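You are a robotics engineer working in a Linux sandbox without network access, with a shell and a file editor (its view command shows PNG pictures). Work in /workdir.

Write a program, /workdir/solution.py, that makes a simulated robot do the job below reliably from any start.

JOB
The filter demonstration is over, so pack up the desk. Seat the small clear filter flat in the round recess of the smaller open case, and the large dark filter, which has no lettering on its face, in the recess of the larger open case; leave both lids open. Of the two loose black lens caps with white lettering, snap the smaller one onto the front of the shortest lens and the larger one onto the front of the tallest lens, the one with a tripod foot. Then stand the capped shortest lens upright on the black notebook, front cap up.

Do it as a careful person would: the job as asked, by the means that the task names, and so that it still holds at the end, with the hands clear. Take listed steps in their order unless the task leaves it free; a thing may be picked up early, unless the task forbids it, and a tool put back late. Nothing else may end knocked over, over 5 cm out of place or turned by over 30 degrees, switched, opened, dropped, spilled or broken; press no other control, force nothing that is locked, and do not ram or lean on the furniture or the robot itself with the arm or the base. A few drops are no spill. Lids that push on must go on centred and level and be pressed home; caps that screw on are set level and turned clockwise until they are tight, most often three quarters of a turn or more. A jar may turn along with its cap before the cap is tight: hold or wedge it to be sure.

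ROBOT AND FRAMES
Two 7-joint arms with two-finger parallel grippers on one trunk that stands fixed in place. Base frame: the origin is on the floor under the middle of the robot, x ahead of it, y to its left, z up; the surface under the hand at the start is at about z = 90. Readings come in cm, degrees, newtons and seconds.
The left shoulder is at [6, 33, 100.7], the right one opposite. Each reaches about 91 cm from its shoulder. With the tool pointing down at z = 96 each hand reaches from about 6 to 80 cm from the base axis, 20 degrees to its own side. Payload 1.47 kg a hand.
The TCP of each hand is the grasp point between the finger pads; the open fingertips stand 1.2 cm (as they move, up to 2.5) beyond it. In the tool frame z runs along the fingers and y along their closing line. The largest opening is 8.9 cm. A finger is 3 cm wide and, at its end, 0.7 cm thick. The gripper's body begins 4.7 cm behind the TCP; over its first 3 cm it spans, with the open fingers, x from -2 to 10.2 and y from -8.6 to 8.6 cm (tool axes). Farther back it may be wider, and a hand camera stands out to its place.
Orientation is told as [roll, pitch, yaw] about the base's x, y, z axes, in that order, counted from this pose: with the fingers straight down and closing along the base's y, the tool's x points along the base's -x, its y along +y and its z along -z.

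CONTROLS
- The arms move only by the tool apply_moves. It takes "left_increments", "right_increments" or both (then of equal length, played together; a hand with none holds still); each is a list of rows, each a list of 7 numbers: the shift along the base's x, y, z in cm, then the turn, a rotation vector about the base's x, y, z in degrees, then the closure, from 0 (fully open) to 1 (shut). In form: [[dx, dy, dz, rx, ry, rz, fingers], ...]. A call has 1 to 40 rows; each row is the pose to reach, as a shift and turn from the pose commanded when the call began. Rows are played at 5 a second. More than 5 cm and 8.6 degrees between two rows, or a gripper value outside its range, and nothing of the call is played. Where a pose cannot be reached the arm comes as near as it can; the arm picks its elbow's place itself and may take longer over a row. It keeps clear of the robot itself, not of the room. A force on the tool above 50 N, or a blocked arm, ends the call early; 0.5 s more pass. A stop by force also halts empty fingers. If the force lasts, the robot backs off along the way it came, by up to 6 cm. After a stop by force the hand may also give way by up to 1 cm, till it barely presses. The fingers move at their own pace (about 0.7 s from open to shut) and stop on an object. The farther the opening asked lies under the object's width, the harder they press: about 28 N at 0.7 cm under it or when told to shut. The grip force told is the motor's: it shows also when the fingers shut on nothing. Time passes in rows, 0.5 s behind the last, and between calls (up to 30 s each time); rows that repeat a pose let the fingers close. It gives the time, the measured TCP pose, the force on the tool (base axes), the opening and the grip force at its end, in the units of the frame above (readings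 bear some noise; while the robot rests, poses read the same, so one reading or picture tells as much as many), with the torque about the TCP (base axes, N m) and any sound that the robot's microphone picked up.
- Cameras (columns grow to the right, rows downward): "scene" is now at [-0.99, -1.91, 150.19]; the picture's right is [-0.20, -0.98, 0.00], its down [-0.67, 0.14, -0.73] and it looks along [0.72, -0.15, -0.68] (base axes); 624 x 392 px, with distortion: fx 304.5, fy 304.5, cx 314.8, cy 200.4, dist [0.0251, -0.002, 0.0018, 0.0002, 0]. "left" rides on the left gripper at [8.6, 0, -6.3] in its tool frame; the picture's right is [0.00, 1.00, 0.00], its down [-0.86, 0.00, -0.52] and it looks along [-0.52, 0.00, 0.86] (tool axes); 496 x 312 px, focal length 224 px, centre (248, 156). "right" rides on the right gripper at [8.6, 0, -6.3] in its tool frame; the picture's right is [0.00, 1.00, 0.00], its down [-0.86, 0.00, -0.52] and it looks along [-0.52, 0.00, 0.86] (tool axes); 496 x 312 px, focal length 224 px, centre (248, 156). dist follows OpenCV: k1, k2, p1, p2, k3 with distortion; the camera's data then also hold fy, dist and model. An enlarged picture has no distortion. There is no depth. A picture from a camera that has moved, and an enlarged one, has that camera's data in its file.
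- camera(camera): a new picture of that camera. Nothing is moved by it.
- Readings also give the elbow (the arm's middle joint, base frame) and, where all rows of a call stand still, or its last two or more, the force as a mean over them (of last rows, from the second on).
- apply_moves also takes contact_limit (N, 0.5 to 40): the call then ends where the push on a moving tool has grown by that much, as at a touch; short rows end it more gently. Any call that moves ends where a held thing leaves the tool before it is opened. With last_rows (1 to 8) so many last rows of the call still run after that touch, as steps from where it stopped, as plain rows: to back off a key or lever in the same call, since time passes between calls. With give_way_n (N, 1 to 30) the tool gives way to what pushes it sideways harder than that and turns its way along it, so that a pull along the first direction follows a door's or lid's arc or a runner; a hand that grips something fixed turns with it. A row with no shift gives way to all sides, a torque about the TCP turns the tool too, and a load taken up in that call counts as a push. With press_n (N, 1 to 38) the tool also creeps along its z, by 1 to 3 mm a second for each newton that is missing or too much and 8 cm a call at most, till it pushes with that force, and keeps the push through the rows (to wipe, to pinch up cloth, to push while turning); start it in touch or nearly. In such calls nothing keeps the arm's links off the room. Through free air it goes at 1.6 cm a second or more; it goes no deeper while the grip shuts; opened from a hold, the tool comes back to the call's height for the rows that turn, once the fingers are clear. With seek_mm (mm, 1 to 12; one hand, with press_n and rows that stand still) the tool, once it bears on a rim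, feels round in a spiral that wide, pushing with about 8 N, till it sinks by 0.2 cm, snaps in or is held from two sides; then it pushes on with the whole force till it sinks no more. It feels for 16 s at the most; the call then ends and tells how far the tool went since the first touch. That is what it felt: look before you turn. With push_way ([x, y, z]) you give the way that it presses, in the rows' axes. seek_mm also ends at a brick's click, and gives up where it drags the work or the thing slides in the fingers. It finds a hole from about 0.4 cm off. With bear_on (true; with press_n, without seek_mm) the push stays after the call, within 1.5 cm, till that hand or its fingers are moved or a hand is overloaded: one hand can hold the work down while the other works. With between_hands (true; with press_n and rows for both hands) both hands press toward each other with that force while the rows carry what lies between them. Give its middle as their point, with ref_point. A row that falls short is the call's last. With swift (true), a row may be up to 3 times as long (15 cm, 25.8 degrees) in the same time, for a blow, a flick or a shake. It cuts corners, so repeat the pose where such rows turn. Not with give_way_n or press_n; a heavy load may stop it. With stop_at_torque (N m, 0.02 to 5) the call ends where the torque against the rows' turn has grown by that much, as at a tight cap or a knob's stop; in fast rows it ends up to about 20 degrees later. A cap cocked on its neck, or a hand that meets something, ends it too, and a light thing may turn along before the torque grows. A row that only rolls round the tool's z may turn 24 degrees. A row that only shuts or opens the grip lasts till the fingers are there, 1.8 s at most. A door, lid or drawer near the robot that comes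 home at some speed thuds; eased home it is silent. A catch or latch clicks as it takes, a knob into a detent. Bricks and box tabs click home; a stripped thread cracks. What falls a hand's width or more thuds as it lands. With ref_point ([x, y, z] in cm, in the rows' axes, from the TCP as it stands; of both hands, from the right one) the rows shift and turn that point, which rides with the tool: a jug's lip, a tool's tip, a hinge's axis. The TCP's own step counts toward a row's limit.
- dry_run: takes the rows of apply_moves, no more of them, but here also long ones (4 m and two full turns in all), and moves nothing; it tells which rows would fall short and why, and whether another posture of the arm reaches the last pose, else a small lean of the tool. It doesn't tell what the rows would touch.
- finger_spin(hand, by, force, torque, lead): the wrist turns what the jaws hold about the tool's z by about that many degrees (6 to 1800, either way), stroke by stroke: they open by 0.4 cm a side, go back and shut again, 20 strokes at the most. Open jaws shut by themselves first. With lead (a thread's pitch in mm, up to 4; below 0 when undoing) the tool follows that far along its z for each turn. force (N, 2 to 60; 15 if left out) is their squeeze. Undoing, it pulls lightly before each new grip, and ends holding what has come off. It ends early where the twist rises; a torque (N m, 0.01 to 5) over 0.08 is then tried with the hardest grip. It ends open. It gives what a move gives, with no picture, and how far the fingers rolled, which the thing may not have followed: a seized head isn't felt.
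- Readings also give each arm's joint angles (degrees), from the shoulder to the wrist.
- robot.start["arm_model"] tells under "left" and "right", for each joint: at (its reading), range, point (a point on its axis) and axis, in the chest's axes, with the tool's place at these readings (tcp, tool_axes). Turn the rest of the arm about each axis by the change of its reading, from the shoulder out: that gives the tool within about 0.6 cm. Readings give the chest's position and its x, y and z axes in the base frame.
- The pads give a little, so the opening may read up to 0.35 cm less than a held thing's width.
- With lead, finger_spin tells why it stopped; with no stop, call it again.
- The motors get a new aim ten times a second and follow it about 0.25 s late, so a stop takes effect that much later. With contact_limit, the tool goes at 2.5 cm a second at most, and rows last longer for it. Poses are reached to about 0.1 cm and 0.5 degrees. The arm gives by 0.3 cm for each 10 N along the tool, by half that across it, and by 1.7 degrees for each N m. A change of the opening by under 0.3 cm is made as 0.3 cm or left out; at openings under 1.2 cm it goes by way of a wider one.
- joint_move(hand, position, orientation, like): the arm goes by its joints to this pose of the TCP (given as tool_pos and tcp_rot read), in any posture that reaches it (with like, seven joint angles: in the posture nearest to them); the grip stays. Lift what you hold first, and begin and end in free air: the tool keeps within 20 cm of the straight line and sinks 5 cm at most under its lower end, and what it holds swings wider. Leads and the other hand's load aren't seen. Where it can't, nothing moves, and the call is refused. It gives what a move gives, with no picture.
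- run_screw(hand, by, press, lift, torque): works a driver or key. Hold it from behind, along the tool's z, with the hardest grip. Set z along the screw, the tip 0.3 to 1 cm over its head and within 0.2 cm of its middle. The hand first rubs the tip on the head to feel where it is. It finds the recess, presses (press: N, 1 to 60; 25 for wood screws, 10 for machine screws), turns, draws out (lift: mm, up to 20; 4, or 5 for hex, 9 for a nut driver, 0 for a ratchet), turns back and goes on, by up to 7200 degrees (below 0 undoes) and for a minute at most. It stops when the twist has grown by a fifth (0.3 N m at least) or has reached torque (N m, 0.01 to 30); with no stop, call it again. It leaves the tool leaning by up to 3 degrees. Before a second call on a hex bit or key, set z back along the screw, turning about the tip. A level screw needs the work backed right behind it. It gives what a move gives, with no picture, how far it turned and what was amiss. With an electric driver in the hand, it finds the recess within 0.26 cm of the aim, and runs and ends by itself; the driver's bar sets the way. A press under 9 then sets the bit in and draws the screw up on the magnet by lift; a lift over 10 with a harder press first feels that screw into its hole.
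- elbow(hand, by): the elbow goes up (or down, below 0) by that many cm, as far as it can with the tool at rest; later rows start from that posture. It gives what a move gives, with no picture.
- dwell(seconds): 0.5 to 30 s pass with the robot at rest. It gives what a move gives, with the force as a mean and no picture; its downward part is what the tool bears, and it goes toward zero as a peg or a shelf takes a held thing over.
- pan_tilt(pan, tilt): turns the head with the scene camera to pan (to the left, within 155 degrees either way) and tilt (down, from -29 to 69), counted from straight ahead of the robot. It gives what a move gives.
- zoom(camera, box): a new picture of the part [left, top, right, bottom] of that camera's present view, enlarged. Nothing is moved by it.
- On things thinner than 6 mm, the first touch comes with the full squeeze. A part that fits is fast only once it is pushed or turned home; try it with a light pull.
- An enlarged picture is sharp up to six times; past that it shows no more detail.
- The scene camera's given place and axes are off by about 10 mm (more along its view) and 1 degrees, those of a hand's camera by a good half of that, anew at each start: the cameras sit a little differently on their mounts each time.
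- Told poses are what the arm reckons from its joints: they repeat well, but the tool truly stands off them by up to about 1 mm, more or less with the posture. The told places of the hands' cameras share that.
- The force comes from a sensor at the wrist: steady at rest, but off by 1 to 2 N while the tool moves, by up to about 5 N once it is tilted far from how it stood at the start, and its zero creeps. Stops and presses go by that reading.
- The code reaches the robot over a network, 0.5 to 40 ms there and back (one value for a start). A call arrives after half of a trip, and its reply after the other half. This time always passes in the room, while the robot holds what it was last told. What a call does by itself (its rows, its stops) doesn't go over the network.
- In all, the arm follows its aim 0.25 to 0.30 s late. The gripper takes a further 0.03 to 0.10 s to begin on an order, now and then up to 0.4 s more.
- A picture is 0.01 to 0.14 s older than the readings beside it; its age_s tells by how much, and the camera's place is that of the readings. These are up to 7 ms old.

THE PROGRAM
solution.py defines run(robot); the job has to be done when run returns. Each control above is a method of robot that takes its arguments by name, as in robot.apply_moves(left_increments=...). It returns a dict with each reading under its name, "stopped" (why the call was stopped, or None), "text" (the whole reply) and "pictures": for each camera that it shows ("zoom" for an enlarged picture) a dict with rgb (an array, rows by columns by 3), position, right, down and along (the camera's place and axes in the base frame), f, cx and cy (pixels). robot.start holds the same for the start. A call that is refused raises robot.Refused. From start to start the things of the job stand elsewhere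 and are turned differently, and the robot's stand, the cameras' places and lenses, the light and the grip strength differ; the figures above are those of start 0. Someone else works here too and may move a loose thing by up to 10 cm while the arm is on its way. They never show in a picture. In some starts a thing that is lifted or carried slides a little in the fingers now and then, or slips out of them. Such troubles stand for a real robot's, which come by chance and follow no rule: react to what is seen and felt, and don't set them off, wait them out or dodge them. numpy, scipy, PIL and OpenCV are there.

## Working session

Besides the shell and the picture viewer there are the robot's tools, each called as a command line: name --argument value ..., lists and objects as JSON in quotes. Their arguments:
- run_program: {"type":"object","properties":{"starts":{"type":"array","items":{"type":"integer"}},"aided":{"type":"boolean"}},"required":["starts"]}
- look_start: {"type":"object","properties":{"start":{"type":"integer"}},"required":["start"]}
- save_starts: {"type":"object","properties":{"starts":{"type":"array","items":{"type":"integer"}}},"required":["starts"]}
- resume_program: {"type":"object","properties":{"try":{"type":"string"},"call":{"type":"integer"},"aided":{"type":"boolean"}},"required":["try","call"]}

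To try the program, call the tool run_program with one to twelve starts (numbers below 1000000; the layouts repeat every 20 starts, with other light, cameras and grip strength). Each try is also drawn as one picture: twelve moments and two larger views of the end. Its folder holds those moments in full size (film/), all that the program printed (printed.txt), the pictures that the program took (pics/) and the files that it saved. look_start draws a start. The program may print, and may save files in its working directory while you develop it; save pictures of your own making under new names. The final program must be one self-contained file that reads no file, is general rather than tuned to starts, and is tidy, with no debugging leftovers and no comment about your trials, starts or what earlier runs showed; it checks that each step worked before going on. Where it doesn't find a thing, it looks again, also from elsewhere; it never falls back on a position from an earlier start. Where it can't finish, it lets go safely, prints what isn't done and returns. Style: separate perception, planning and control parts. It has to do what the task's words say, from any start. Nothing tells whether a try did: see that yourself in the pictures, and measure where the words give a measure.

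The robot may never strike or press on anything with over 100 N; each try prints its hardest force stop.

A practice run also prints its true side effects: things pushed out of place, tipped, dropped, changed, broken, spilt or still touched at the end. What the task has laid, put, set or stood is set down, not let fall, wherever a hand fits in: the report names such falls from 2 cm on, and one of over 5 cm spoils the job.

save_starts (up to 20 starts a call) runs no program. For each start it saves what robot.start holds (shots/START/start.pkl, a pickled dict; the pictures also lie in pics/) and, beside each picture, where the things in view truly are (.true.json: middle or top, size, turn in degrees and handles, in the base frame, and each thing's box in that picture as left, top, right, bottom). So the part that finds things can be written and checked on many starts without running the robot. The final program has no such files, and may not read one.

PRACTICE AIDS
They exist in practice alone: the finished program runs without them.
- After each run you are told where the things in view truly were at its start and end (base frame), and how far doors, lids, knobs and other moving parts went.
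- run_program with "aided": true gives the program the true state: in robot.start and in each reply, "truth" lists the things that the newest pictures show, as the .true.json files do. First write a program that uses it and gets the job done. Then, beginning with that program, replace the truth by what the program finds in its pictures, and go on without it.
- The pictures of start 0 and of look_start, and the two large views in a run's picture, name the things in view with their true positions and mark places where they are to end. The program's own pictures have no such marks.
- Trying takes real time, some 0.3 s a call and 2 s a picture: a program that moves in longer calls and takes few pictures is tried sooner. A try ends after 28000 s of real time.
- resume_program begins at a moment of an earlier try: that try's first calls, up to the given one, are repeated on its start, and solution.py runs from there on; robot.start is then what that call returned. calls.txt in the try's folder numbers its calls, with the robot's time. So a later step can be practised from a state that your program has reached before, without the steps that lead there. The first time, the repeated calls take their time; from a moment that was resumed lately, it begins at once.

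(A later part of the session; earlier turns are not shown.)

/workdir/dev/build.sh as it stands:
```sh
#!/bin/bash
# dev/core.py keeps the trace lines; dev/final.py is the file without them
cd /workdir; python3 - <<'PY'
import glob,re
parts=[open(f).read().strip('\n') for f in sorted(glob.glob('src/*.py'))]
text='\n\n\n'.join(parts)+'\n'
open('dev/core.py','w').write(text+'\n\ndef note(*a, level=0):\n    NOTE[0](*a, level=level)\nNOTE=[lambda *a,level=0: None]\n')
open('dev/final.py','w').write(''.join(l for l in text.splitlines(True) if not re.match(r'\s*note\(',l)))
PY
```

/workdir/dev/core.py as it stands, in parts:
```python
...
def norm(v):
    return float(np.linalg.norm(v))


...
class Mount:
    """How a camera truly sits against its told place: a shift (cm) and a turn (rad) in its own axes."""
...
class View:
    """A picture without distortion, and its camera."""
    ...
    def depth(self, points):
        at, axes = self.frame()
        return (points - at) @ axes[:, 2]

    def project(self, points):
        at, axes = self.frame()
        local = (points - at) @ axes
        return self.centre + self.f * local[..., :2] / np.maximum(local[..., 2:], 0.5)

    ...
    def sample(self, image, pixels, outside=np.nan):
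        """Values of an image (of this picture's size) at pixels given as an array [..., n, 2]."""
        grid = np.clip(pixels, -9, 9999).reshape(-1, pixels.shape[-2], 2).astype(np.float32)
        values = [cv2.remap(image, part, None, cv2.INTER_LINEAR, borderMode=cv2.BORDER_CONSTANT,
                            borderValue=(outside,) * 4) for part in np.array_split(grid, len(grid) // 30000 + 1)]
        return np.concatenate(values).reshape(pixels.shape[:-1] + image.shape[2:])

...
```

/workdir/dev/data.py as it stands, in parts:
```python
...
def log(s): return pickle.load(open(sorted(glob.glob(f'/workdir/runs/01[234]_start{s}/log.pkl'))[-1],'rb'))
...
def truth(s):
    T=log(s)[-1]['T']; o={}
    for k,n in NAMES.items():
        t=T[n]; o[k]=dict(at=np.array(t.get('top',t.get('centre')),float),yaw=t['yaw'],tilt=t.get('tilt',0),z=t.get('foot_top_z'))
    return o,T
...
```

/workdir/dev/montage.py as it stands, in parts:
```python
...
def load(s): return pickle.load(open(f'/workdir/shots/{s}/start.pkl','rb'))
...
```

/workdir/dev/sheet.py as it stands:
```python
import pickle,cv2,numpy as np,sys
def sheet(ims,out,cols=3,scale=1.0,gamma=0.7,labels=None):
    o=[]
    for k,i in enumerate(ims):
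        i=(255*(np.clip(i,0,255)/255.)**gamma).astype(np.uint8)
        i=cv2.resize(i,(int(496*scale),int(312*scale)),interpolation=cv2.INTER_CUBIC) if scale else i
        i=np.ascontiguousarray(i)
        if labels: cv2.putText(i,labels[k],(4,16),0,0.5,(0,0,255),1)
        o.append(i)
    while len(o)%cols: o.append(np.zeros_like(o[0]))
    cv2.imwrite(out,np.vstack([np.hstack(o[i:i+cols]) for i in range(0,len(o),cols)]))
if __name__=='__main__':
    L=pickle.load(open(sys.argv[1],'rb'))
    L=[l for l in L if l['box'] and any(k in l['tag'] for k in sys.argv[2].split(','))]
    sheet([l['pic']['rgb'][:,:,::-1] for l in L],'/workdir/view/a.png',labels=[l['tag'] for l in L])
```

```bash
cd /workdir; cat dev/aid.py dev/exp.py dev/data.py dev/det3.py; cat solution.py; sed -n 1,60p dev/det2.py
```

```text
from core import *
import pickle
class Rec:
    """wraps the robot: keeps the truth and every picture"""
    def __init__(s,robot):
        s.r=robot; s.start=robot.start; s.Refused=robot.Refused; s.T={}; s.log=[]; s.last={}; s.tag=''; s.take(robot.start)
    def take(s,r):
        for t in r.get('truth') or []: s.T[t['name']]={**s.T.get(t['name'],{}),**t}
        s.last.update({k:v for k,v in r.items() if k not in('pictures','truth','text')})
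    def __getattr__(s,n):
        def f(**kw):
            r=getattr(s.r,n)(**kw); s.take(r)
            for c,p in r['pictures'].items():
                s.log.append(dict(tag=s.tag,cam=kw.get('camera',c),box=kw.get('box'),pic=p,read=dict(s.last),T=dict(s.T)))
            return r
        return f
    def save(s,n='log.pkl'): pickle.dump(s.log,open(n,'wb'))
    def c(s,n): t=s.T[n]; return np.array(t.get('centre',t.get('top')),float)
NAMES=dict(uv='58mm UV filter',pol='77mm polarizing filter',c58='58mm UV filter case',c77='77mm polarizing filter case',prime='standard prime lens',tele='telephoto zoom lens',cap58='standard prime front cap',cap77='telephoto zoom front cap',book='notebook')
def true_obstacles(rec):
    t=rec.c(NAMES['tele']); yaw=rec.T[NAMES['tele']]['yaw']
    return [Obstacle(t,113,4.4),Obstacle(t+5.8*heading(yaw),104.5,0.3,(2,2),yaw),Obstacle(rec.c(NAMES['prime']),97,3.8)]
def zoom_at(link,cam,pose,c,w):
    ax=pose.axes; pos=pose.at+ax@[8.6,0,-6.3]; r=ax@[0,1,0]; d=ax@[-.856,0,-.517]; a=ax@[-.517,0,.856]
    v=c-pos; z=v@a; u,vv=248+224.3*(v@r)/z,156+224.3*(v@d)/z; w=w*224.3/z; hh=w*312/496
    box=[max(0,int(u-w)),max(0,int(vv-hh)),min(496,int(u+w)),min(312,int(vv+hh))]
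    return link.call('zoom',camera=cam,box=box)['pictures']['zoom']
def park(arm):
    k=arm.kinematics; s=1 if arm.side=='left' else -1
    at=k.shoulder+heading(s*85)*30; at[2]=126
    p=Pose(at,k.plain_yaw(at))
    if arm.aim.at[2]<122:
        at=arm.aim.at; d=flat(at-k.shoulder)
        arm.move(arm.aim.at_height(max(at[2],104)), Pose(flat(k.shoulder)+unit(d)*min(norm(d),48)+UP*123,arm.aim.yaw))
    arm.swing(p,k.elbow_up(p))
def ready(arm,goal):
    k=arm.kinematics; d=flat(goal.at-k.shoulder); at=flat(k.shoulder)+unit(d)*np.clip(norm(d),25,46)+UP*123
    p=Pose(at,goal.yaw); arm.swing(p,k.elbow_up(p))
from aid import *
S=dict(c58=Shape([(0,3.09),(.25,3.09)],True),c77=Shape([(0,4.04),(.25,4.04)],True),
      uv=Shape([(0,2.9),(.2,2.9),(.2,2.99),(.67,2.99)]),pol=Shape([(0,3.85),(.2,3.85),(.2,3.935),(.72,3.935)]),
      cap58=Shape([(0,2.8),(.28,2.8),(.28,3.01),(.63,3.01),(.73,2.93)]),cap77=Shape([(0,3.75),(.28,3.75),(.28,3.96),(.63,3.96),(.73,3.88)]),
      prime=Shape([(0,3.17),(1.4,3.2),(2.7,3.5),(4.3,3.62),(4.3,3.68),(5.5,3.67),(5.5,3.48),(6.0,3.48),(6.0,3.2),(6.3,3.2)]),
      tele=Shape([(0,3.12),(1.4,3.3),(3.5,3.5),(4,3.78),(6,3.8),(6.5,4.16),(10,4.2),(15,4.22),(18,4.3),(21,4.33),(21,4.21),(22.2,4.21)]))
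Z=dict(c58=90.32,c77=90.32)
class X:
    def __init__(s,robot):
        s.rec=Rec(robot); s.link=Link(s.rec); s.A={k:Arm(s.link,k) for k in('left','right')}; s.C={k:HandCamera(s.link,a) for k,a in s.A.items()}
        for a in s.A.values(): park(a)
        s.link.call('pan_tilt',pan=-5,tilt=50); s.scene(); s.obs=true_obstacles(s.rec); s.P={}
    def scene(s): s.rec.tag='scene'; s.link.call('zoom',camera='scene',box=[0,0,624,392])
    def use(s,k): s.a=s.A[k]; s.c=s.C[k]; s.k=s.a.kinematics
    def truth(s,n): c=s.rec.c(NAMES[n]); c[2]=Z.get(n,90); return c
    def tell(s,*ns):
        for n in ns: t=s.rec.T[NAMES[n]]; print('   truth',n,t.get('centre',t.get('top')),'tilt',t.get('tilt'),'yaw',t.get('yaw'),t.get('foot_top_z'))
    def go(s,p,gap=8.9,obs=None,**kw):
        a=s.a; z=max(a.aim.at[2],p.at[2])
        for path in ([a.aim.at_height(z),p.at_height(z),p],[a.aim.at_height(max(z,102)),p.at_height(max(z,102)),p],[a.aim.at_height(118),p.at_height(118),p]):
            room,q=s.k.room_along(a.joints,between(a.aim,path,2),gap,s.obs if obs is None else obs)
            if room>.8: a.move(*path,rest=1); return
        raise Trouble(f'no path {room}')
    def view(s,n,at,tag='',cover=None):
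        s.rec.tag=n+tag; v=s.c.zoom(np.vstack(S[n].circles(at,UP,1.5)))
        if cover: v.cover(cover)
        return v
    def calibrate(s,n,spins=(-120,0,120)):
        c=s.truth(n); V=[]
        for spin in spins:
            for h,dx,dy in ((7,0,0),(15,3,6)):
                p=Pose(c+UP*h,s.k.plain_yaw(c)+spin); p=p.shifted(p.axes@[dx,dy*np.sign(spin+.1),0])
                try: s.go(p)
                except Trouble: continue
                V.append(s.view(n,c))
        f=fit(S[n],V,c,reaches=(1.4,.9,.5,.3,.12,.08),mount=s.c.mount); print('cal',len(V),s.c.mount.error.round(3),f.at-c,f.support)
    def pick(s,n,yaw,tip):
        a=s.a; c=s.truth(n); D=2*S[n].radius; g=min(8.9,D+1.4)
        a.set_fingers(8.9)
        for _ in range(3):
            c=s.truth(n); s.go(Pose(c+UP*6,yaw)); f=fit(S[n],[s.view(n,c,'-pick')],c); print('pick',n,(f.at-c).round(3),round(f.support,2))
            if norm(s.truth(n)-c)<.3: break
            s.scene()
        a.set_fingers(g); p=Pose(f.at,yaw); a.move(p.raised(tip_reach(g)+.4)); hit=a.touch(p.raised(tip_reach(g)-.3))
        table=a.pose.at[2]-tip_reach(a.gap); print('  table',hit,round(table,3),a.gap)
        p=p.at_height(table+tip+tip_reach(D+.05)); a.move(p); a.settle(p); a.set_fingers(D-.9); print('  grip',a.gap,a.read('gripper_force'),(a.pose.at-p.at).round(3))
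        s.held=n; s.local=(f.at-a.pose.at)@a.pose.axes; print('  local0',s.local.round(3))
        a.move(p.raised(.5),p.raised(4),step=1,rest=1); s.inhand()
    def inhand(s,keep=True):
        p=s.a.pose; at=p.at+p.axes@s.local; v=s.view(s.held,at,'-held')
        f=fit(S[s.held],[v],at,p.up,reaches=(.3,.12,.08)); g=fit(S[s.held],[v],at,p.up,height=.3,tilt=3,reaches=(.3,.12,.08))
        print('  held',((f.at-p.at)@p.axes).round(3),round(f.seen,2),round(f.support,2),'free',((g.at-p.at)@p.axes).round(3),np.degrees(g.up@p.axes)[:2].round(1),round(g.support,2))
        if keep: s.local=(f.at-p.at)@p.axes
    def over(s,n,yaw,h):
        c=s.P.get(n,s.truth(n)); top=S[n].height if n in('prime','tele') else 0
        p=Pose(c+UP*(top+h),yaw); p=p.shifted(-p.axes@s.local); s.go(p.shifted(p.axes@[-2,0,0]),s.a.gap)
        p=s.a.pose; f=fit(S[n],[s.view(n,c,'-over',S[s.held].hulls(p.at+p.axes@s.local,p.up,.3))],c)
        print('  over',n,(f.at-s.truth(n)).round(3),round(f.seen,2),round(f.support,2)); s.P[n]=f.at; return f.at+UP*top
    def lower(s,at,yaw,above=.7,below=.2,force=2):
        a=s.a; p=Pose(at,yaw); p=p.shifted(-p.axes@s.local); a.move(p.at_height(a.aim.at[2]),p.raised(above)); a.settle(p.raised(above),height=.1)
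        hit=a.touch(p.raised(-below),force); q=a.pose; e=q.at+q.axes@s.local-at; return hit,e.round(3)
import sys; sys.path.insert(0,'/workdir/dev')
import pickle,glob,cv2,numpy as np
from sheet import sheet
def log(s): return pickle.load(open(sorted(glob.glob(f'/workdir/runs/01[234]_start{s}/log.pkl'))[-1],'rb'))
from aid import *
def truth(s):
    T=log(s)[-1]['T']; o={}
    for k,n in NAMES.items():
        t=T[n]; o[k]=dict(at=np.array(t.get('top',t.get('centre')),float),yaw=t['yaw'],tilt=t.get('tilt',0),z=t.get('foot_top_z'))
    return o,T
def kin(s=0):
    st=pickle.load(open(f'/workdir/shots/{s%20}/start.pkl','rb')); return {k:Kinematics(st['arm_model'][k],st['chest position'],st['chest axes']) for k in('left','right')}
from det2 import *
import core
def one(s):
    L=log(s); o,T=TT[s]; K=kin(s); D=Desk(); out=f'{s}:'
    def state():
        r=''
        for t in D.things:
            if t.name not in KEY: continue
            e=None if t.at is None else norm(flat(t.at-o[KEY[t.name]]['at']))
            if e is None: r+=f' -{t.name}'
            elif e>t.doubt+.5: r+=f' !{t.name}({e:.1f})'
            elif t.kind=='case' and abs(wrapped(t.yaw-o[KEY[t.name]]['yaw']+90))>6 or t.shape is TALL_LENS and abs(wrapped(t.yaw-o['tele']['yaw']))>7: r+=f' yaw {t.name} {t.yaw}'
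        return r
    last=None
    for i,l in enumerate(L[:9]):
        if i in(1,2): continue
        v=mkview(l)
        if l['cam']=='scene': armcover(v,l,K)
        D.take_in(v,3.5 if l['cam']=='scene' else 1.5); r=state()
        if r!=last: out+=f' [{i}]{r}'
        last=r
    return out+('' if D['spare lens'].at is not None else ' (no spare)')
if __name__=='__main__': print('\n'.join(Pool(2).map(one,range(20,40))))
import sys; sys.path.insert(0,'/workdir/dev')
from exp import *
def run(robot):
    x=X.__new__(X); x.rec=Rec(robot); x.link=Link(x.rec); x.A={k:Arm(x.link,k) for k in('left','right')}; x.C={k:HandCamera(x.link,a) for k,a in x.A.items()}
    pan,tilt=robot.start['head pan, tilt']
    try:
        for a in x.A.values(): park(a)
        x.scene()
        for d in(-30,30): x.link.call('pan_tilt',pan=pan+d,tilt=50); x.scene()
        for side,s in(('left',1),('right',-1)):
            x.use(side); k=x.k
            for az in(45,5,-35):
                at=flat(k.shoulder)+heading(s*az)*45+UP*124; p=Pose(at,k.plain_yaw(at),unit(UP-np.tan(np.radians(25))*heading(s*az)))
                try: x.a.swing(p,k.elbow_up(p)); x.rec.tag='over'; x.c.zoom()
                except Trouble as e: print(e)
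            park(x.a)
        x.obs=true_obstacles(x.rec)
        for side in('left','right'):
            x.use(side); k=x.k; o=x.A['left' if side=='right' else 'right'].kinematics; go=False
            for n in('c58','c77','pol','uv'):
                c=x.truth(n)
                if norm(c-k.shoulder)>norm(c-o.shoulder): continue
                got=0
                for spin,h in((90,12),(-90,12),(0,12),(45,15),(-45,15),(140,15),(-140,15),(0,25),(90,25)):
                    p=Pose(c+UP*h,k.plain_yaw(c)+spin); d=flat(p.at-k.shoulder); p=p.shifted(-unit(d)*max(0,norm(d)-62))
                    try:
                        if not go: ready(x.a,p); go=True
                        x.go(p)
                    except Trouble: continue
                    x.rec.tag=n; x.c.zoom(np.vstack(S[n].circles(c,UP,4))); got+=1
                    if got==2: break
            if go: park(x.a)
    except Trouble as e: print(e)
    finally: x.rec.save()
from det import *
from multiprocessing import Pool
def armcover(v,l,K):
    for side,k in K.items():
        q=np.array(l['read'][side+'_joint angles']); p,g=tool({**l,'cam':side})
        v.cover(ball_hulls(np.vstack([k.link_balls(q),hand_balls(p,g)[::3],[[*(k.shoulder-UP*d),8.5] for d in(0,8,16,24)]])))
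def one(s):
    L=log(s); o,T=TT[s]; K=kin(s); out=[]
    for i,l in enumerate(L[:9]):
        v=mkview(l)
        if l['cam']=='scene': armcover(v,l,K)
        t0=time.process_time(); S=Search(v,90.)
        for t in desk_things():
            C=S.candidates(t)
            names=[KEY.get(t.name)] if t.name not in('large cap','dark filter') else ['cap77','pol']
            tr=[o[n]['at'] if n else np.array(T.get('wide zoom lens',T.get('wide lens focus ring',{'centre':[0,0,0]}))['centre'],float) for n in names]
            good=[c for c in C if min(norm(flat(c[1]-a)) for a in tr)<3.2]; bad=[c for c in C if min(norm(flat(c[1]-a)) for a in tr)>=3.2]
            mine=[c for c in good if norm(flat(c[1]-tr[0 if t.name!='dark filter' else 1]))<3.2]
            if t.name=='large cap': bad=[c for c in bad]
            extra=None
            if mine:
                t.at,t.yaw=mine[0][1:]
                if t.kind=='case': t.yaw=S.lid_direction(t); extra=wrapped(t.yaw-(o[names[0]]['yaw']-90))
                if t.kind=='book': extra=wrapped(t.yaw-o['book']['yaw']-90,180)
                if t.shape is TALL_LENS: t.yaw,sc=S.foot_direction(t); extra=(wrapped(t.yaw-o['tele']['yaw']),sc)
                if t.kind in('cap','dark filter'): extra=lettering(v,t)
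                if mine[0][0]>.5: S.leave_out(t)
            out.append((s,i,t.name,mine[0][0] if mine else 0,norm(flat(mine[0][1]-tr[0 if t.name!='dark filter' else 1])) if mine else 0,bad[0][0] if bad else 0,bad[0][1] if bad else None,extra))
        out.append((s,i,'time',time.process_time()-t0,0,0,None,None))
    return out
if __name__=='__main__':
    R=sum(Pool(2).map(one,range(20,40)),[]); pickle.dump(R,open('/workdir/dev/det.pkl','wb'))
    for n in [t.name for t in desk_things()]+['time']:
        r=[x for x in R if x[2]==n]
        print(n); print('  scene0',' '.join(f'{x[3]:.2f}' for x in r if x[1]==0))
        print('  best  ',' '.join(f'{max(x[3] for x in r if x[0]==s and x[1]>2):.2f}' for s in range(20,40)))
        print('  false',[(x[0],x[1],round(x[5],2),x[6][:2].round().tolist()) for x in sorted(r,key=lambda x:-x[5])[:3] if x[5]],' err',np.percentile([x[4] for x in r if x[3]>.5],[50,100]).round(1))
        e=[x for x in r if x[7] is not None and x[3]>.5]
        if n=='tall lens': print('  foot',sorted([(round(x[7][1],2),round(x[7][0])) for x in e if abs(x[7][0])>12])[::-1][:8],len(e),np.percentile([x[7][1] for x in e if x[1]==0],[0,25,50]))
        elif e: print('  extra scene',np.percentile([x[7] for x in e if x[1]<3],[0,5,50,95,100]).round(2),'hand',np.percentile([x[7] for x in e if x[1]>2],[0,5,50,95,100]).round(2))
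```

View /workdir/start0/pics/000_scene.png

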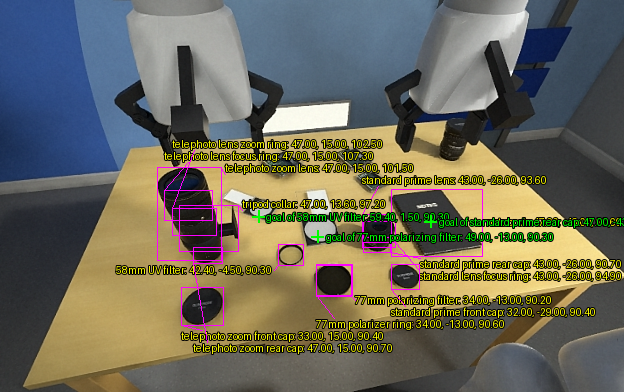

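```bash
cd /workdir; cat dev/feas.py; ls runs | head -80; ls runs/014* | head; cat shots/0/*scene*.true.json 2>/dev/null | head -50; ls shots/0
```

```text
from data import *
import time
TT={s:truth(s) for s in range(20,40)}; pickle.dump(TT,open('/workdir/dev/truth.pkl','wb'))
for s,(o,T) in TT.items():
    K=kin(s); t=o['tele']['at']; y=o['tele']['yaw']
    obs=[Obstacle(t,112.3,4.35),Obstacle(t+5.6*heading(y),98.6,0.1,(2.2,1.0),y),Obstacle(t+7.4*heading(y),104,0.1,(.35,1.9),y),Obstacle(t+4.6*heading(y+90),98,.8),Obstacle(o['prime']['at'],96.4,3.7)]
    out=f"{s} "
    for n,g,z in(('uv',7.2,90),('c58',6.5,90.7),('pol',8.9,90),('c77',8.5,90.7),('cap58',7.2,90),('prime',8.9,94.3),('book',8.9,95.6),('cap77',8.9,90),('tele',8.9,112.3)):
        c=o[n]['at'].copy(); c[2]=z; r=[]
        for side,k in K.items():
            best=-9
            for lean in((0,) if n!='c58' else (0,12,24)):
              best=-9
              for spin in range(-165,166,15):
                for sg in((1,) if not lean else (1,-1)):
                    yaw=k.plain_yaw(c)+spin; up=unit(UP+sg*np.tan(np.radians(lean))*heading(yaw))
                    p=Pose(c+up*tip_reach(g),yaw,up); q=k.elbow_up(p)
                    if q is None: continue
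                    room,_=k.room_along(q,[p,p.shifted(UP*2),p.shifted(UP*4)],g,[b for b in obs if n not in('prime','tele') or norm(flat(b.at-c))>9]); best=max(best,room)
              r.append(f'{min(best,9):.1f}' if best>-9 else '-')
            r.append('|')
        out+=f" {n}:"+' '.join(r[:-1])
    print(out,'tilts',[(n,T[NAMES[n]].get('tilt')) for n in('pol','c58','c77') if T[NAMES[n]].get('tilt')])
002_start0
003_start0
004_start0
005_start0
006_start0
007_start0
008_start0
009_start0
010_start0
011_start0
012_start23
012_start29
013_start20
013_start21
013_start22
013_start24
013_start25
013_start26
013_start27
013_start28
013_start30
014_start31
014_start32
014_start33
014_start34
014_start35
014_start36
014_start37
014_start38
014_start39
runs/014_start31:
calls.txt
film
film.png
log.pkl
pics
printed.txt
solution.py

runs/014_start32:
pics
start.pkl
```

```bash
cd /workdir/dev; ./build.sh; python3 - <<'E'
import pickle,numpy as np
from data import *
TT=pickle.load(open('truth.pkl','rb'))
for s,(o,T) in TT.items():
    print(s%20,' '.join(f"{n}({v['at'][0]:.0f},{v['at'][1]:.0f}"+(f",y{v['yaw']:.0f}" if n in('c58','c77','tele') else '')+(f",t{v['tilt']:.0f}" if v['tilt'] else '')+")" for n,v in o.items()))
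o,T=TT[20]
for k,v in T.items(): print(k,{a:b for a,b in v.items() if a not in('name','box')})
E
python3 feas.py
```

```text
0 uv(42,-4) pol(34,-13) c58(59,2,y147) c77(49,-13,y90) prime(43,-26) tele(47,15,y-90) cap58(32,-29) cap77(33,15) book(47,-43)
1 uv(41,10) pol(44,2) c58(58,17,y83) c77(59,2,y90) prime(53,-11) tele(57,30,y-90) cap58(42,-14) cap77(43,30) book(57,-28)
2 uv(42,11) pol(39,2) c58(66,20,y-94) c77(54,2,y90) prime(48,-11) tele(52,30,y-90) cap58(37,-14) cap77(38,30) book(51,-27)
3 uv(37,16) pol(44,7) c58(59,16,y-141) c77(59,7,y90,t5) prime(53,-6) tele(57,35,y-90) cap58(42,-9) cap77(43,35) book(57,-23)
4 uv(42,4) pol(34,-8) c58(66,1,y129) c77(49,-8,y90) prime(43,-21) tele(47,20,y-90) cap58(32,-24) cap77(33,20) book(46,-39)
5 uv(33,4) pol(39,-3) c58(56,15,y65) c77(54,-3,y90) prime(48,-16) tele(52,25,y-90) cap58(37,-19) cap77(38,25) book(52,-33)
6 uv(39,11) pol(39,-8) c58(62,15,y168) c77(54,-8,y90) prime(48,-21) tele(52,20,y-90) cap58(37,-24) cap77(38,20) book(52,-38)
7 uv(40,4) pol(44,-3) c58(72,11,y-43) c77(59,-3,y91,t3) prime(53,-16) tele(57,25,y-90) cap58(42,-19) cap77(43,25) book(57,-33)
8 uv(38,15) pol(34,-3) c58(67,20,y164) c77(49,-3,y90) prime(43,-16) tele(47,25,y-90) cap58(32,-19) cap77(33,25) book(47,-33)
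9 uv(18,47) pol(33,36) c58(31,71,y175) c77(44,47,y135) prime(49,33) tele(23,65,y-45) cap58(43,23) cap77(13,55) book(65,24)
10 uv(33,1) pol(34,-8) c58(57,13,y-34) c77(49,-8,y90) prime(43,-21) tele(47,20,y-90) cap58(32,-24) cap77(33,20) book(47,-39)
11 uv(42,-8) pol(44,-8) c58(40,8,y36) c77(59,-8,y90) prime(53,-21) tele(57,20,y-90) cap58(42,-24) cap77(43,20) book(57,-38)
12 uv(49,-2) pol(49,-8,t6) c58(42,8,y84) c77(64,-8,y90) prime(58,-21) tele(62,20,y-90) cap58(47,-24) cap77(48,20) book(62,-38)
13 uv(37,8) pol(39,7) c58(55,24,y-98) c77(54,7,y90) prime(48,-6) tele(52,35,y-90) cap58(37,-9) cap77(38,35) book(52,-24)
14 uv(28,4) pol(34,-13) c58(66,10,y48) c77(49,-13,y90) prime(43,-26) tele(47,15,y-90) cap58(32,-29) cap77(33,15) book(47,-43)
15 uv(36,24) pol(34,7,t7) c58(36,15,y-10,t5) c77(49,7,y90) prime(43,-6) tele(47,35,y-90) cap58(32,-9) cap77(33,35) book(45,-24)
16 uv(37,-8) pol(39,-8) c58(62,3,y-16,t5) c77(54,-8,y90,t5) prime(48,-21) tele(52,20,y-90) cap58(37,-24) cap77(38,20) book(52,-38)
17 uv(46,-4) pol(39,-8) c58(60,2,y-146) c77(54,-8,y90) prime(48,-21) tele(52,20,y-90) cap58(37,-24) cap77(38,20) book(52,-38)
18 uv(42,1) pol(39,-13) c58(64,-6,y-176) c77(54,-13,y91,t4) prime(48,-26) tele(52,15,y-90) cap58(37,-29) cap77(38,15) book(52,-43)
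19 uv(33,-1) pol(34,-8,t4) c58(62,4,y-55,t5) c77(49,-8,y92,t5) prime(43,-21) tele(47,20,y-90) cap58(32,-24) cap77(33,20) book(47,-38)
58mm UV filter {'centre': [42.4, -4.5, 90.3], 'size': [6.0, 6.0, 0.7], 'yaw': -67.0, 'tilt': 0, 'foot_top_z': [90.0, 90.7]}
58mm UV filter case {'top': [59.4, 1.5, 90.3], 'size': [7.1, 7.8, 0.7], 'yaw': 147.0, 'centre': [59.4, 1.5, 90.4], 'tilt': 0, 'foot_top_z': [90.0, 90.7]}
77mm polarizing filter {'centre': [34.0, -13.0, 90.2], 'size': [7.9, 7.9, 0.5], 'yaw': -90.0, 'tilt': 0, 'foot_top_z': [90.0, 90.5]}
77mm polarizing filter case {'top': [49.0, -13.0, 90.3], 'size': [9.0, 9.7, 0.7], 'yaw': 90.0, 'centre': [49.0, -13.0, 90.4], 'tilt': 0, 'foot_top_z': [90.0, 90.7]}
standard prime lens {'centre': [43.0, -26.0, 93.6], 'size': [7.4, 7.4, 5.5], 'yaw': -90.0, 'tilt': 0, 'foot_top_z': [90.8, 96.3]}
telephoto zoom lens {'centre': [47.0, 15.0, 101.5], 'size': [8.6, 8.6, 21.4], 'yaw': -90.0, 'tilt': 0, 'foot_top_z': [90.8, 112.2]}
standard prime rear cap {'centre': [43.0, -26.0, 90.7], 'size': [6.7, 6.7, 1.4], 'yaw': -90.0, 'tilt': 0, 'foot_top_z': [90.0, 91.4]}
notebook {'centre': [47.0, -43.0, 90.6], 'size': [15.5, 21.0, 1.3], 'yaw': -90.0, 'tilt': 0, 'foot_top_z': [90.0, 91.3]}
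telephoto lens focus ring {'centre': [47.0, 15.0, 107.3], 'handles': [[47.0, 15.0, 107.3]], 'moves': 'turns', 'axis': [0.0, 0.0, 1.0], 'pivot': [47.0, 15.0, 107.3], 'now': 0.0, 'shut_open': [0.0, 110.0]}
telephoto lens zoom ring {'centre': [47.0, 15.0, 102.5], 'handles': [[47.0, 15.0, 102.5]], 'moves': 'turns', 'axis': [0.0, 0.0, 1.0], 'pivot': [47.0, 15.0, 102.5], 'now': 0.0, 'shut_open': [0.0, 80.0]}
tripod collar {'centre': [47.0, 13.6, 97.2], 'handles': [[47.0, 7.3, 100.4]], 'moves': 'turns', 'axis': [0.0, 0.0, 1.0], 'pivot': [47.0, 15.0, 97.0], 'now': 0.0, 'shut_open': [0.0, 90.0]}
telephoto zoom front cap {'centre': [33.0, 15.0, 90.4], 'size': [7.9, 7.9, 0.8], 'yaw': -90.0, 'tilt': 0, 'foot_top_z': [90.0, 90.8]}
telephoto zoom rear cap {'centre': [47.0, 15.0, 90.7], 'size': [6.7, 6.7, 1.4], 'yaw': -90.0, 'tilt': 0, 'foot_top_z': [90.0, 91.4]}
standard lens focus ring {'centre': [43.0, -26.0, 94.9], 'handles': [[43.0, -26.0, 94.9]], 'moves': 'turns', 'axis': [0.0, 0.0, 1.0], 'pivot': [43.0, -26.0, 94.9], 'now': 0.0, 'shut_open': [0.0, 110.0]}
77mm polarizer ring {'centre': [34.0, -13.0, 90.6], 'handles': [[34.0, -13.0, 90.6]], 'moves': 'turns', 'axis': [0.0, 0.0, 1.0], 'pivot': [34.0, -13.0, 90.6], 'now': -0.0, 'shut_open': [0.0, 360.0]}
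standard prime front cap {'centre': [32.0, -29.0, 90.4], 'size': [6.0, 6.0, 0.8], 'yaw': -90.0, 'tilt': 0, 'foot_top_z': [90.0, 90.8]}
58mm UV filter case lid {'centre': [63.6, 8.1, 90.5], 'handles': [[65.7, 11.4, 91.1]], 'moves': 'turns', 'axis': [-0.84, 0.54, 0.0], 'pivot': [61.5, 4.8, 90.7], 'now': 175.0, 'shut_open': [0.0, 175.0]}
wide zoom front cap {'centre': [74.3, -62.9, 101.6], 'size': [8.4, 8.4, 0.8], 'yaw': -90.0, 'tilt': 0, 'foot_top_z': [101.2, 101.9]}
wide lens focus ring {'centre': [74.3, -62.9, 98.0], 'handles': [[74.3, -62.9, 98.0]], 'moves': 'turns', 'axis': [0.0, 0.0, 1.0], 'pivot': [74.3, -62.9, 98.0], 'now': 0.0, 'shut_open': [0.0, 110.0]}
58mm neutral density filter case lid {'centre': [65.4, -32.6, 91.2], 'handles': [[69.2, -31.3, 91.0]], 'moves': 'turns', 'axis': [0.33, -0.95, 0.0], 'pivot': [61.7, -33.9, 90.7], 'now': -0.0, 'shut_open': [0.0, 175.0]}
58mm neutral density filter {'centre': [65.3, -32.6, 90.6], 'size': [6.0, 6.0, 0.7], 'yaw': -46.0, 'tilt': 0, 'foot_top_z': [90.3, 91.0]}
58mm neutral density filter case {'centre': [65.4, -32.6, 90.3], 'size': [7.1, 7.8, 0.7], 'yaw': -71.0, 'tilt': 0, 'foot_top_z': [90.0, 90.7]}
77mm polarizing filter case lid {'centre': [58.8, -13.0, 90.6], 'handles': [[63.6, -13.0, 91.3]], 'moves': 'turns', 'axis': [0.0, 1.0, 0.0], 'pivot': [53.8, -13.0, 90.7], 'now': 175.0, 'shut_open': [0.0, 175.0]}
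20  uv:6.0 | 6.2 c58:2.5 4.5 5.9 | 6.3 8.5 9.0 pol:7.1 | 7.3 c77:6.4 | 6.5 cap58:4.2 | 4.2 prime:- | 9.0 book:- | 9.0 cap77:4.0 | 3.9 tele:9.0 | - tilts []
21  uv:9.0 | 9.0 c58:0.1 2.0 4.0 | - 2.0 4.1 pol:7.3 | 7.2 c77:6.4 | 6.5 cap58:4.2 | 4.2 prime:9.0 | 9.0 book:- | 9.0 cap77:3.9 | - tele:9.0 | - tilts []
22  uv:8.0 | 8.0 c58:2.2 4.6 6.4 | - - 4.2 pol:7.3 | 7.3 c77:6.4 | 6.5 cap58:4.2 | 4.2 prime:9.0 | 9.0 book:- | 9.0 cap77:3.9 | - tele:9.0 | - tilts []
23  uv:9.0 | 9.0 c58:5.1 7.2 8.4 | - 7.1 7.8 pol:7.2 | 7.3 c77:6.7 | 6.7 cap58:4.3 | 4.2 prime:9.0 | 9.0 book:- | 9.0 cap77:4.0 | - tele:9.0 | - tilts [('c77', 5)]
24  uv:2.6 | 2.9 c58:3.5 5.1 6.1 | 9.0 9.0 9.0 pol:7.0 | 7.2 c77:6.5 | 6.4 cap58:4.2 | 4.1 prime:9.0 | 9.0 book:- | 9.0 cap77:4.0 | 4.0 tele:9.0 | - tilts []
25  uv:9.0 | 9.0 c58:-0.5 -0.1 2.2 | - -0.2 2.2 pol:7.2 | 7.1 c77:6.5 | 6.5 cap58:4.2 | 4.2 prime:9.0 | 9.0 book:- | 9.0 cap77:4.0 | 4.0 tele:9.0 | - tilts []
26  uv:5.1 | 4.9 c58:0.6 3.0 3.5 | - -0.1 1.5 pol:7.2 | 7.3 c77:6.5 | 6.4 cap58:4.2 | 4.1 prime:- | 9.0 book:- | 9.0 cap77:3.7 | 4.0 tele:9.0 | - tilts []
27  uv:9.0 | 9.0 c58:- 3.4 5.9 | - - 6.1 pol:7.3 | 7.3 c77:6.3 | 6.3 cap58:4.3 | 4.2 prime:- | 9.0 book:- | 9.0 cap77:4.0 | 4.0 tele:9.0 | - tilts [('c77', 3)]
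28  uv:2.3 | 1.9 c58:3.5 4.3 4.5 | - - 6.3 pol:7.1 | 7.3 c77:6.5 | 6.5 cap58:4.2 | 4.2 prime:9.0 | 9.0 book:- | 9.0 cap77:4.0 | 3.9 tele:9.0 | - tilts []
29  uv:5.1 | - c58:0.2 2.5 4.6 | - - - pol:7.3 | - c77:6.5 | - cap58:4.3 | 4.1 prime:9.0 | - book:9.0 | - cap77:3.9 | - tele:9.0 | - tilts []
30  uv:9.0 | 9.0 c58:0.8 3.5 4.3 | - 3.0 3.8 pol:7.0 | 7.2 c77:6.5 | 6.5 cap58:4.2 | 4.1 prime:9.0 | 9.0 book:- | 9.0 cap77:4.0 | 4.0 tele:9.0 | - tilts []
31  uv:8.1 | 8.3 c58:9.0 9.0 9.0 | 9.0 9.0 9.0 pol:7.2 | 7.3 c77:6.5 | 6.5 cap58:4.2 | 4.1 prime:- | 9.0 book:- | 9.0 cap77:4.0 | 3.9 tele:9.0 | - tilts []
32  uv:9.0 | 9.0 c58:9.0 9.0 9.0 | 9.0 9.0 9.0 pol:7.3 | 7.2 c77:- | 6.5 cap58:- | 4.1 prime:- | 9.0 book:- | 9.0 cap77:4.0 | 3.8 tele:- | - tilts [('pol', 6)]
33  uv:9.0 | 9.0 c58:-0.7 -0.0 2.4 | - - 1.8 pol:7.1 | 7.1 c77:6.5 | 6.5 cap58:4.2 | 4.2 prime:9.0 | 9.0 book:- | 9.0 cap77:4.0 | - tele:9.0 | - tilts []
34  uv:9.0 | 9.0 c58:2.9 3.6 4.2 | - 6.1 9.0 pol:7.1 | 7.3 c77:6.4 | 6.5 cap58:4.2 | 4.2 prime:- | 9.0 book:- | 9.0 cap77:4.0 | 3.9 tele:9.0 | - tilts []
35  uv:4.1 | 4.0 c58:9.0 9.0 9.0 | 9.0 9.0 9.0 pol:7.3 | 7.2 c77:6.4 | 6.4 cap58:4.2 | 4.2 prime:9.0 | 9.0 book:- | 9.0 cap77:4.0 | - tele:9.0 | - tilts [('pol', 7), ('c58', 5)]
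36  uv:8.3 | 8.4 c58:3.4 6.0 7.9 | 7.0 9.0 9.0 pol:7.0 | 7.2 c77:6.4 | 6.3 cap58:4.2 | 4.1 prime:- | 9.0 book:- | 9.0 cap77:3.7 | 4.0 tele:9.0 | - tilts [('c58', 5), ('c77', 5)]
37  uv:8.7 | 8.7 c58:3.8 7.0 8.3 | 6.1 8.4 9.0 pol:7.2 | 7.3 c77:6.5 | 6.4 cap58:4.2 | 4.1 prime:- | 9.0 book:- | 9.0 cap77:3.7 | 4.0 tele:9.0 | - tilts []
38  uv:4.7 | 4.7 c58:- 4.9 7.6 | 9.0 9.0 9.0 pol:7.0 | 7.3 c77:6.6 | 6.6 cap58:- | 4.2 prime:- | 9.0 book:- | 9.0 cap77:3.9 | 4.0 tele:9.0 | - tilts [('c77', 4)]
39  uv:9.0 | 9.0 c58:3.6 5.5 7.0 | 9.0 9.0 9.0 pol:7.0 | 7.2 c77:6.1 | 6.1 cap58:4.2 | 4.1 prime:9.0 | 9.0 book:- | 9.0 cap77:4.0 | 4.0 tele:9.0 | - tilts [('pol', 4), ('c58', 5), ('c77', 5)]
```

```bash
cd /workdir; ls -lt view | head -20; cat dev/sheet.py; cat dev/det.py | head -40; ls runs/011_start0 runs/011_start0/film; cat runs/011_start0/printed.txt | tail -30; cat runs/011_start0/calls.txt | tail -8
```

```text
total 11588
-rw-r--r-- 1 agent agent 1633008 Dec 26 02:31 a.png
-rw-r--r-- 1 agent agent 1043708 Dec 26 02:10 b.png
-rw-r--r-- 1 agent agent 1387743 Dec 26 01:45 r0.png
-rw-r--r-- 1 agent agent 1113938 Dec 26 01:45 s0.png
-rw-r--r-- 1 agent agent  692611 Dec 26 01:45 m3.png
-rw-r--r-- 1 agent agent 2003843 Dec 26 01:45 m2.png
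-rw-r--r-- 1 agent agent 2076105 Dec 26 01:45 m1.png
-rw-r--r-- 1 agent agent 1904219 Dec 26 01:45 m0.png
import pickle,cv2,numpy as np,sys
def sheet(ims,out,cols=3,scale=1.0,gamma=0.7,labels=None):
    o=[]
    for k,i in enumerate(ims):
        i=(255*(np.clip(i,0,255)/255.)**gamma).astype(np.uint8)
        i=cv2.resize(i,(int(496*scale),int(312*scale)),interpolation=cv2.INTER_CUBIC) if scale else i
        i=np.ascontiguousarray(i)
        if labels: cv2.putText(i,labels[k],(4,16),0,0.5,(0,0,255),1)
        o.append(i)
    while len(o)%cols: o.append(np.zeros_like(o[0]))
    cv2.imwrite(out,np.vstack([np.hstack(o[i:i+cols]) for i in range(0,len(o),cols)]))
if __name__=='__main__':
    L=pickle.load(open(sys.argv[1],'rb'))
    L=[l for l in L if l['box'] and any(k in l['tag'] for k in sys.argv[2].split(','))]
    sheet([l['pic']['rgb'][:,:,::-1] for l in L],'/workdir/view/a.png',labels=[l['tag'] for l in L])
from data import *
import time
TT=pickle.load(open('/workdir/dev/truth.pkl','rb'))
KEY={'notebook':'book','tall lens':'tele','large case':'c77','small case':'c58','short lens':'prime','large cap':'cap77','dark filter':'pol','small cap':'cap58','clear filter':'uv'}
def tool(l):
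    h=l['cam']; ax=Rotation.from_euler('xyz',l['read'][h+'_tcp_rot'],degrees=True).as_matrix()@TOOL_DOWN
    up=-ax[:,2]; return Pose(np.array(l['read'][h+'_tool_pos']),bearing(leaning(up).T@-ax[:,0]),up),l['read'][h+'_finger_gap']
def mkview(l):
    v=View(l['pic'],Mount())
    if l['cam']!='scene': v.cover(finger_hulls(*tool(l)))
    return v
if __name__=='__main__':
    ims=[]
    for s,i in((20,0),(29,0),(35,0),(23,4),(35,5),(31,8)):
        l=log(s)[i]; v=mkview(l); S=Search(v,90.); m=S.maps
        ims+=[v.rgb[:,:,::-1],255*np.nan_to_num(np.dstack([m['dark'],m['white'],m['wood']]))]
    sheet(ims,'/workdir/view/a.png',cols=4,gamma=1)
runs/011_start0:
calls.txt
film
film.png
log.pkl
pics
printed.txt
solution.py

runs/011_start0/film:
00_0s.png
01_7s.png
02_7s.png
03_16s.png
04_16s.png
05_24s.png
06_24s.png
07_31s.png
08_31s.png
09_38s.png
10_38s.png
11_41s.png
cal 6 [ 0.057 -0.375  0.409 -0.009 -0.002 -0.   ] [-0.03924845 -0.07304255  0.0006064 ] 0.996875
pick uv [0. 0. 0.] 0.0
Traceback (most recent call last):
  File "solution.py", line 7, in run
    x.pick(n,150. if n=='uv' else 180.,.4)
    ~~~~~~^^^^^^^^^^^^^^^^^^^^^^^^^^^^^^^^
  File "/workdir/dev/exp.py", line 41, in pick
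    c=s.truth(n); s.go(Pose(c+UP*6,yaw)); f=fit(S[n],[s.view(n,c,'-pick')],c); print('pick',n,(f.at-c).round(3),round(f.support,2))
                  ~~~~^^^^^^^^^^^^^^^^^^
  File "/workdir/dev/exp.py", line 23, in go
    raise Trouble(f'no path {room}')
core.Trouble: no path -1.4500000000000042
16 30.7 s zoom
17 32.5 s apply_moves
18 32.5 s zoom
19 33.7 s apply_moves
20 38.3 s apply_moves
21 40.7 s apply_moves
22 40.8 s zoom
23 40.8 s zoom
```

```bash
cd /workdir/dev; python3 - <<'E'
from data import *
import core
# rectified desk views for the hard layouts
ims=[]
for s in (23,25,27,33,35,36,38,39):
    L=log(s); o,T=truth(s)
    c=(o['c58']['at']+o['c77']['at'])/2
    best=None
    for l in L[3:9]:
        v=View(l['pic'],Mount()); p=v.project(c); d=np.linalg.norm((p-v.centre)/v.size)
        if v.depth(c)>0 and (best is None or d<best[0]): best=(d,v)
    v=best[1]; t=np.linspace(20,-20,400); x,y=np.meshgrid(t,t,indexing='ij')
    P=np.stack([c[0]+x,c[1]+y,0*x+90.3],-1); im=np.nan_to_num(v.sample(v.rgb,v.project(P))).clip(0,255).astype(np.uint8)
    cv2.putText(im,str(s%20),(5,20),0,.7,(255,0,0),2); ims.append(im)
cv2.imwrite('/workdir/view/a.png',np.vstack([np.hstack(ims[:4]),np.hstack(ims[4:])])[...,::-1])
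E
```

```text
(no output)
```

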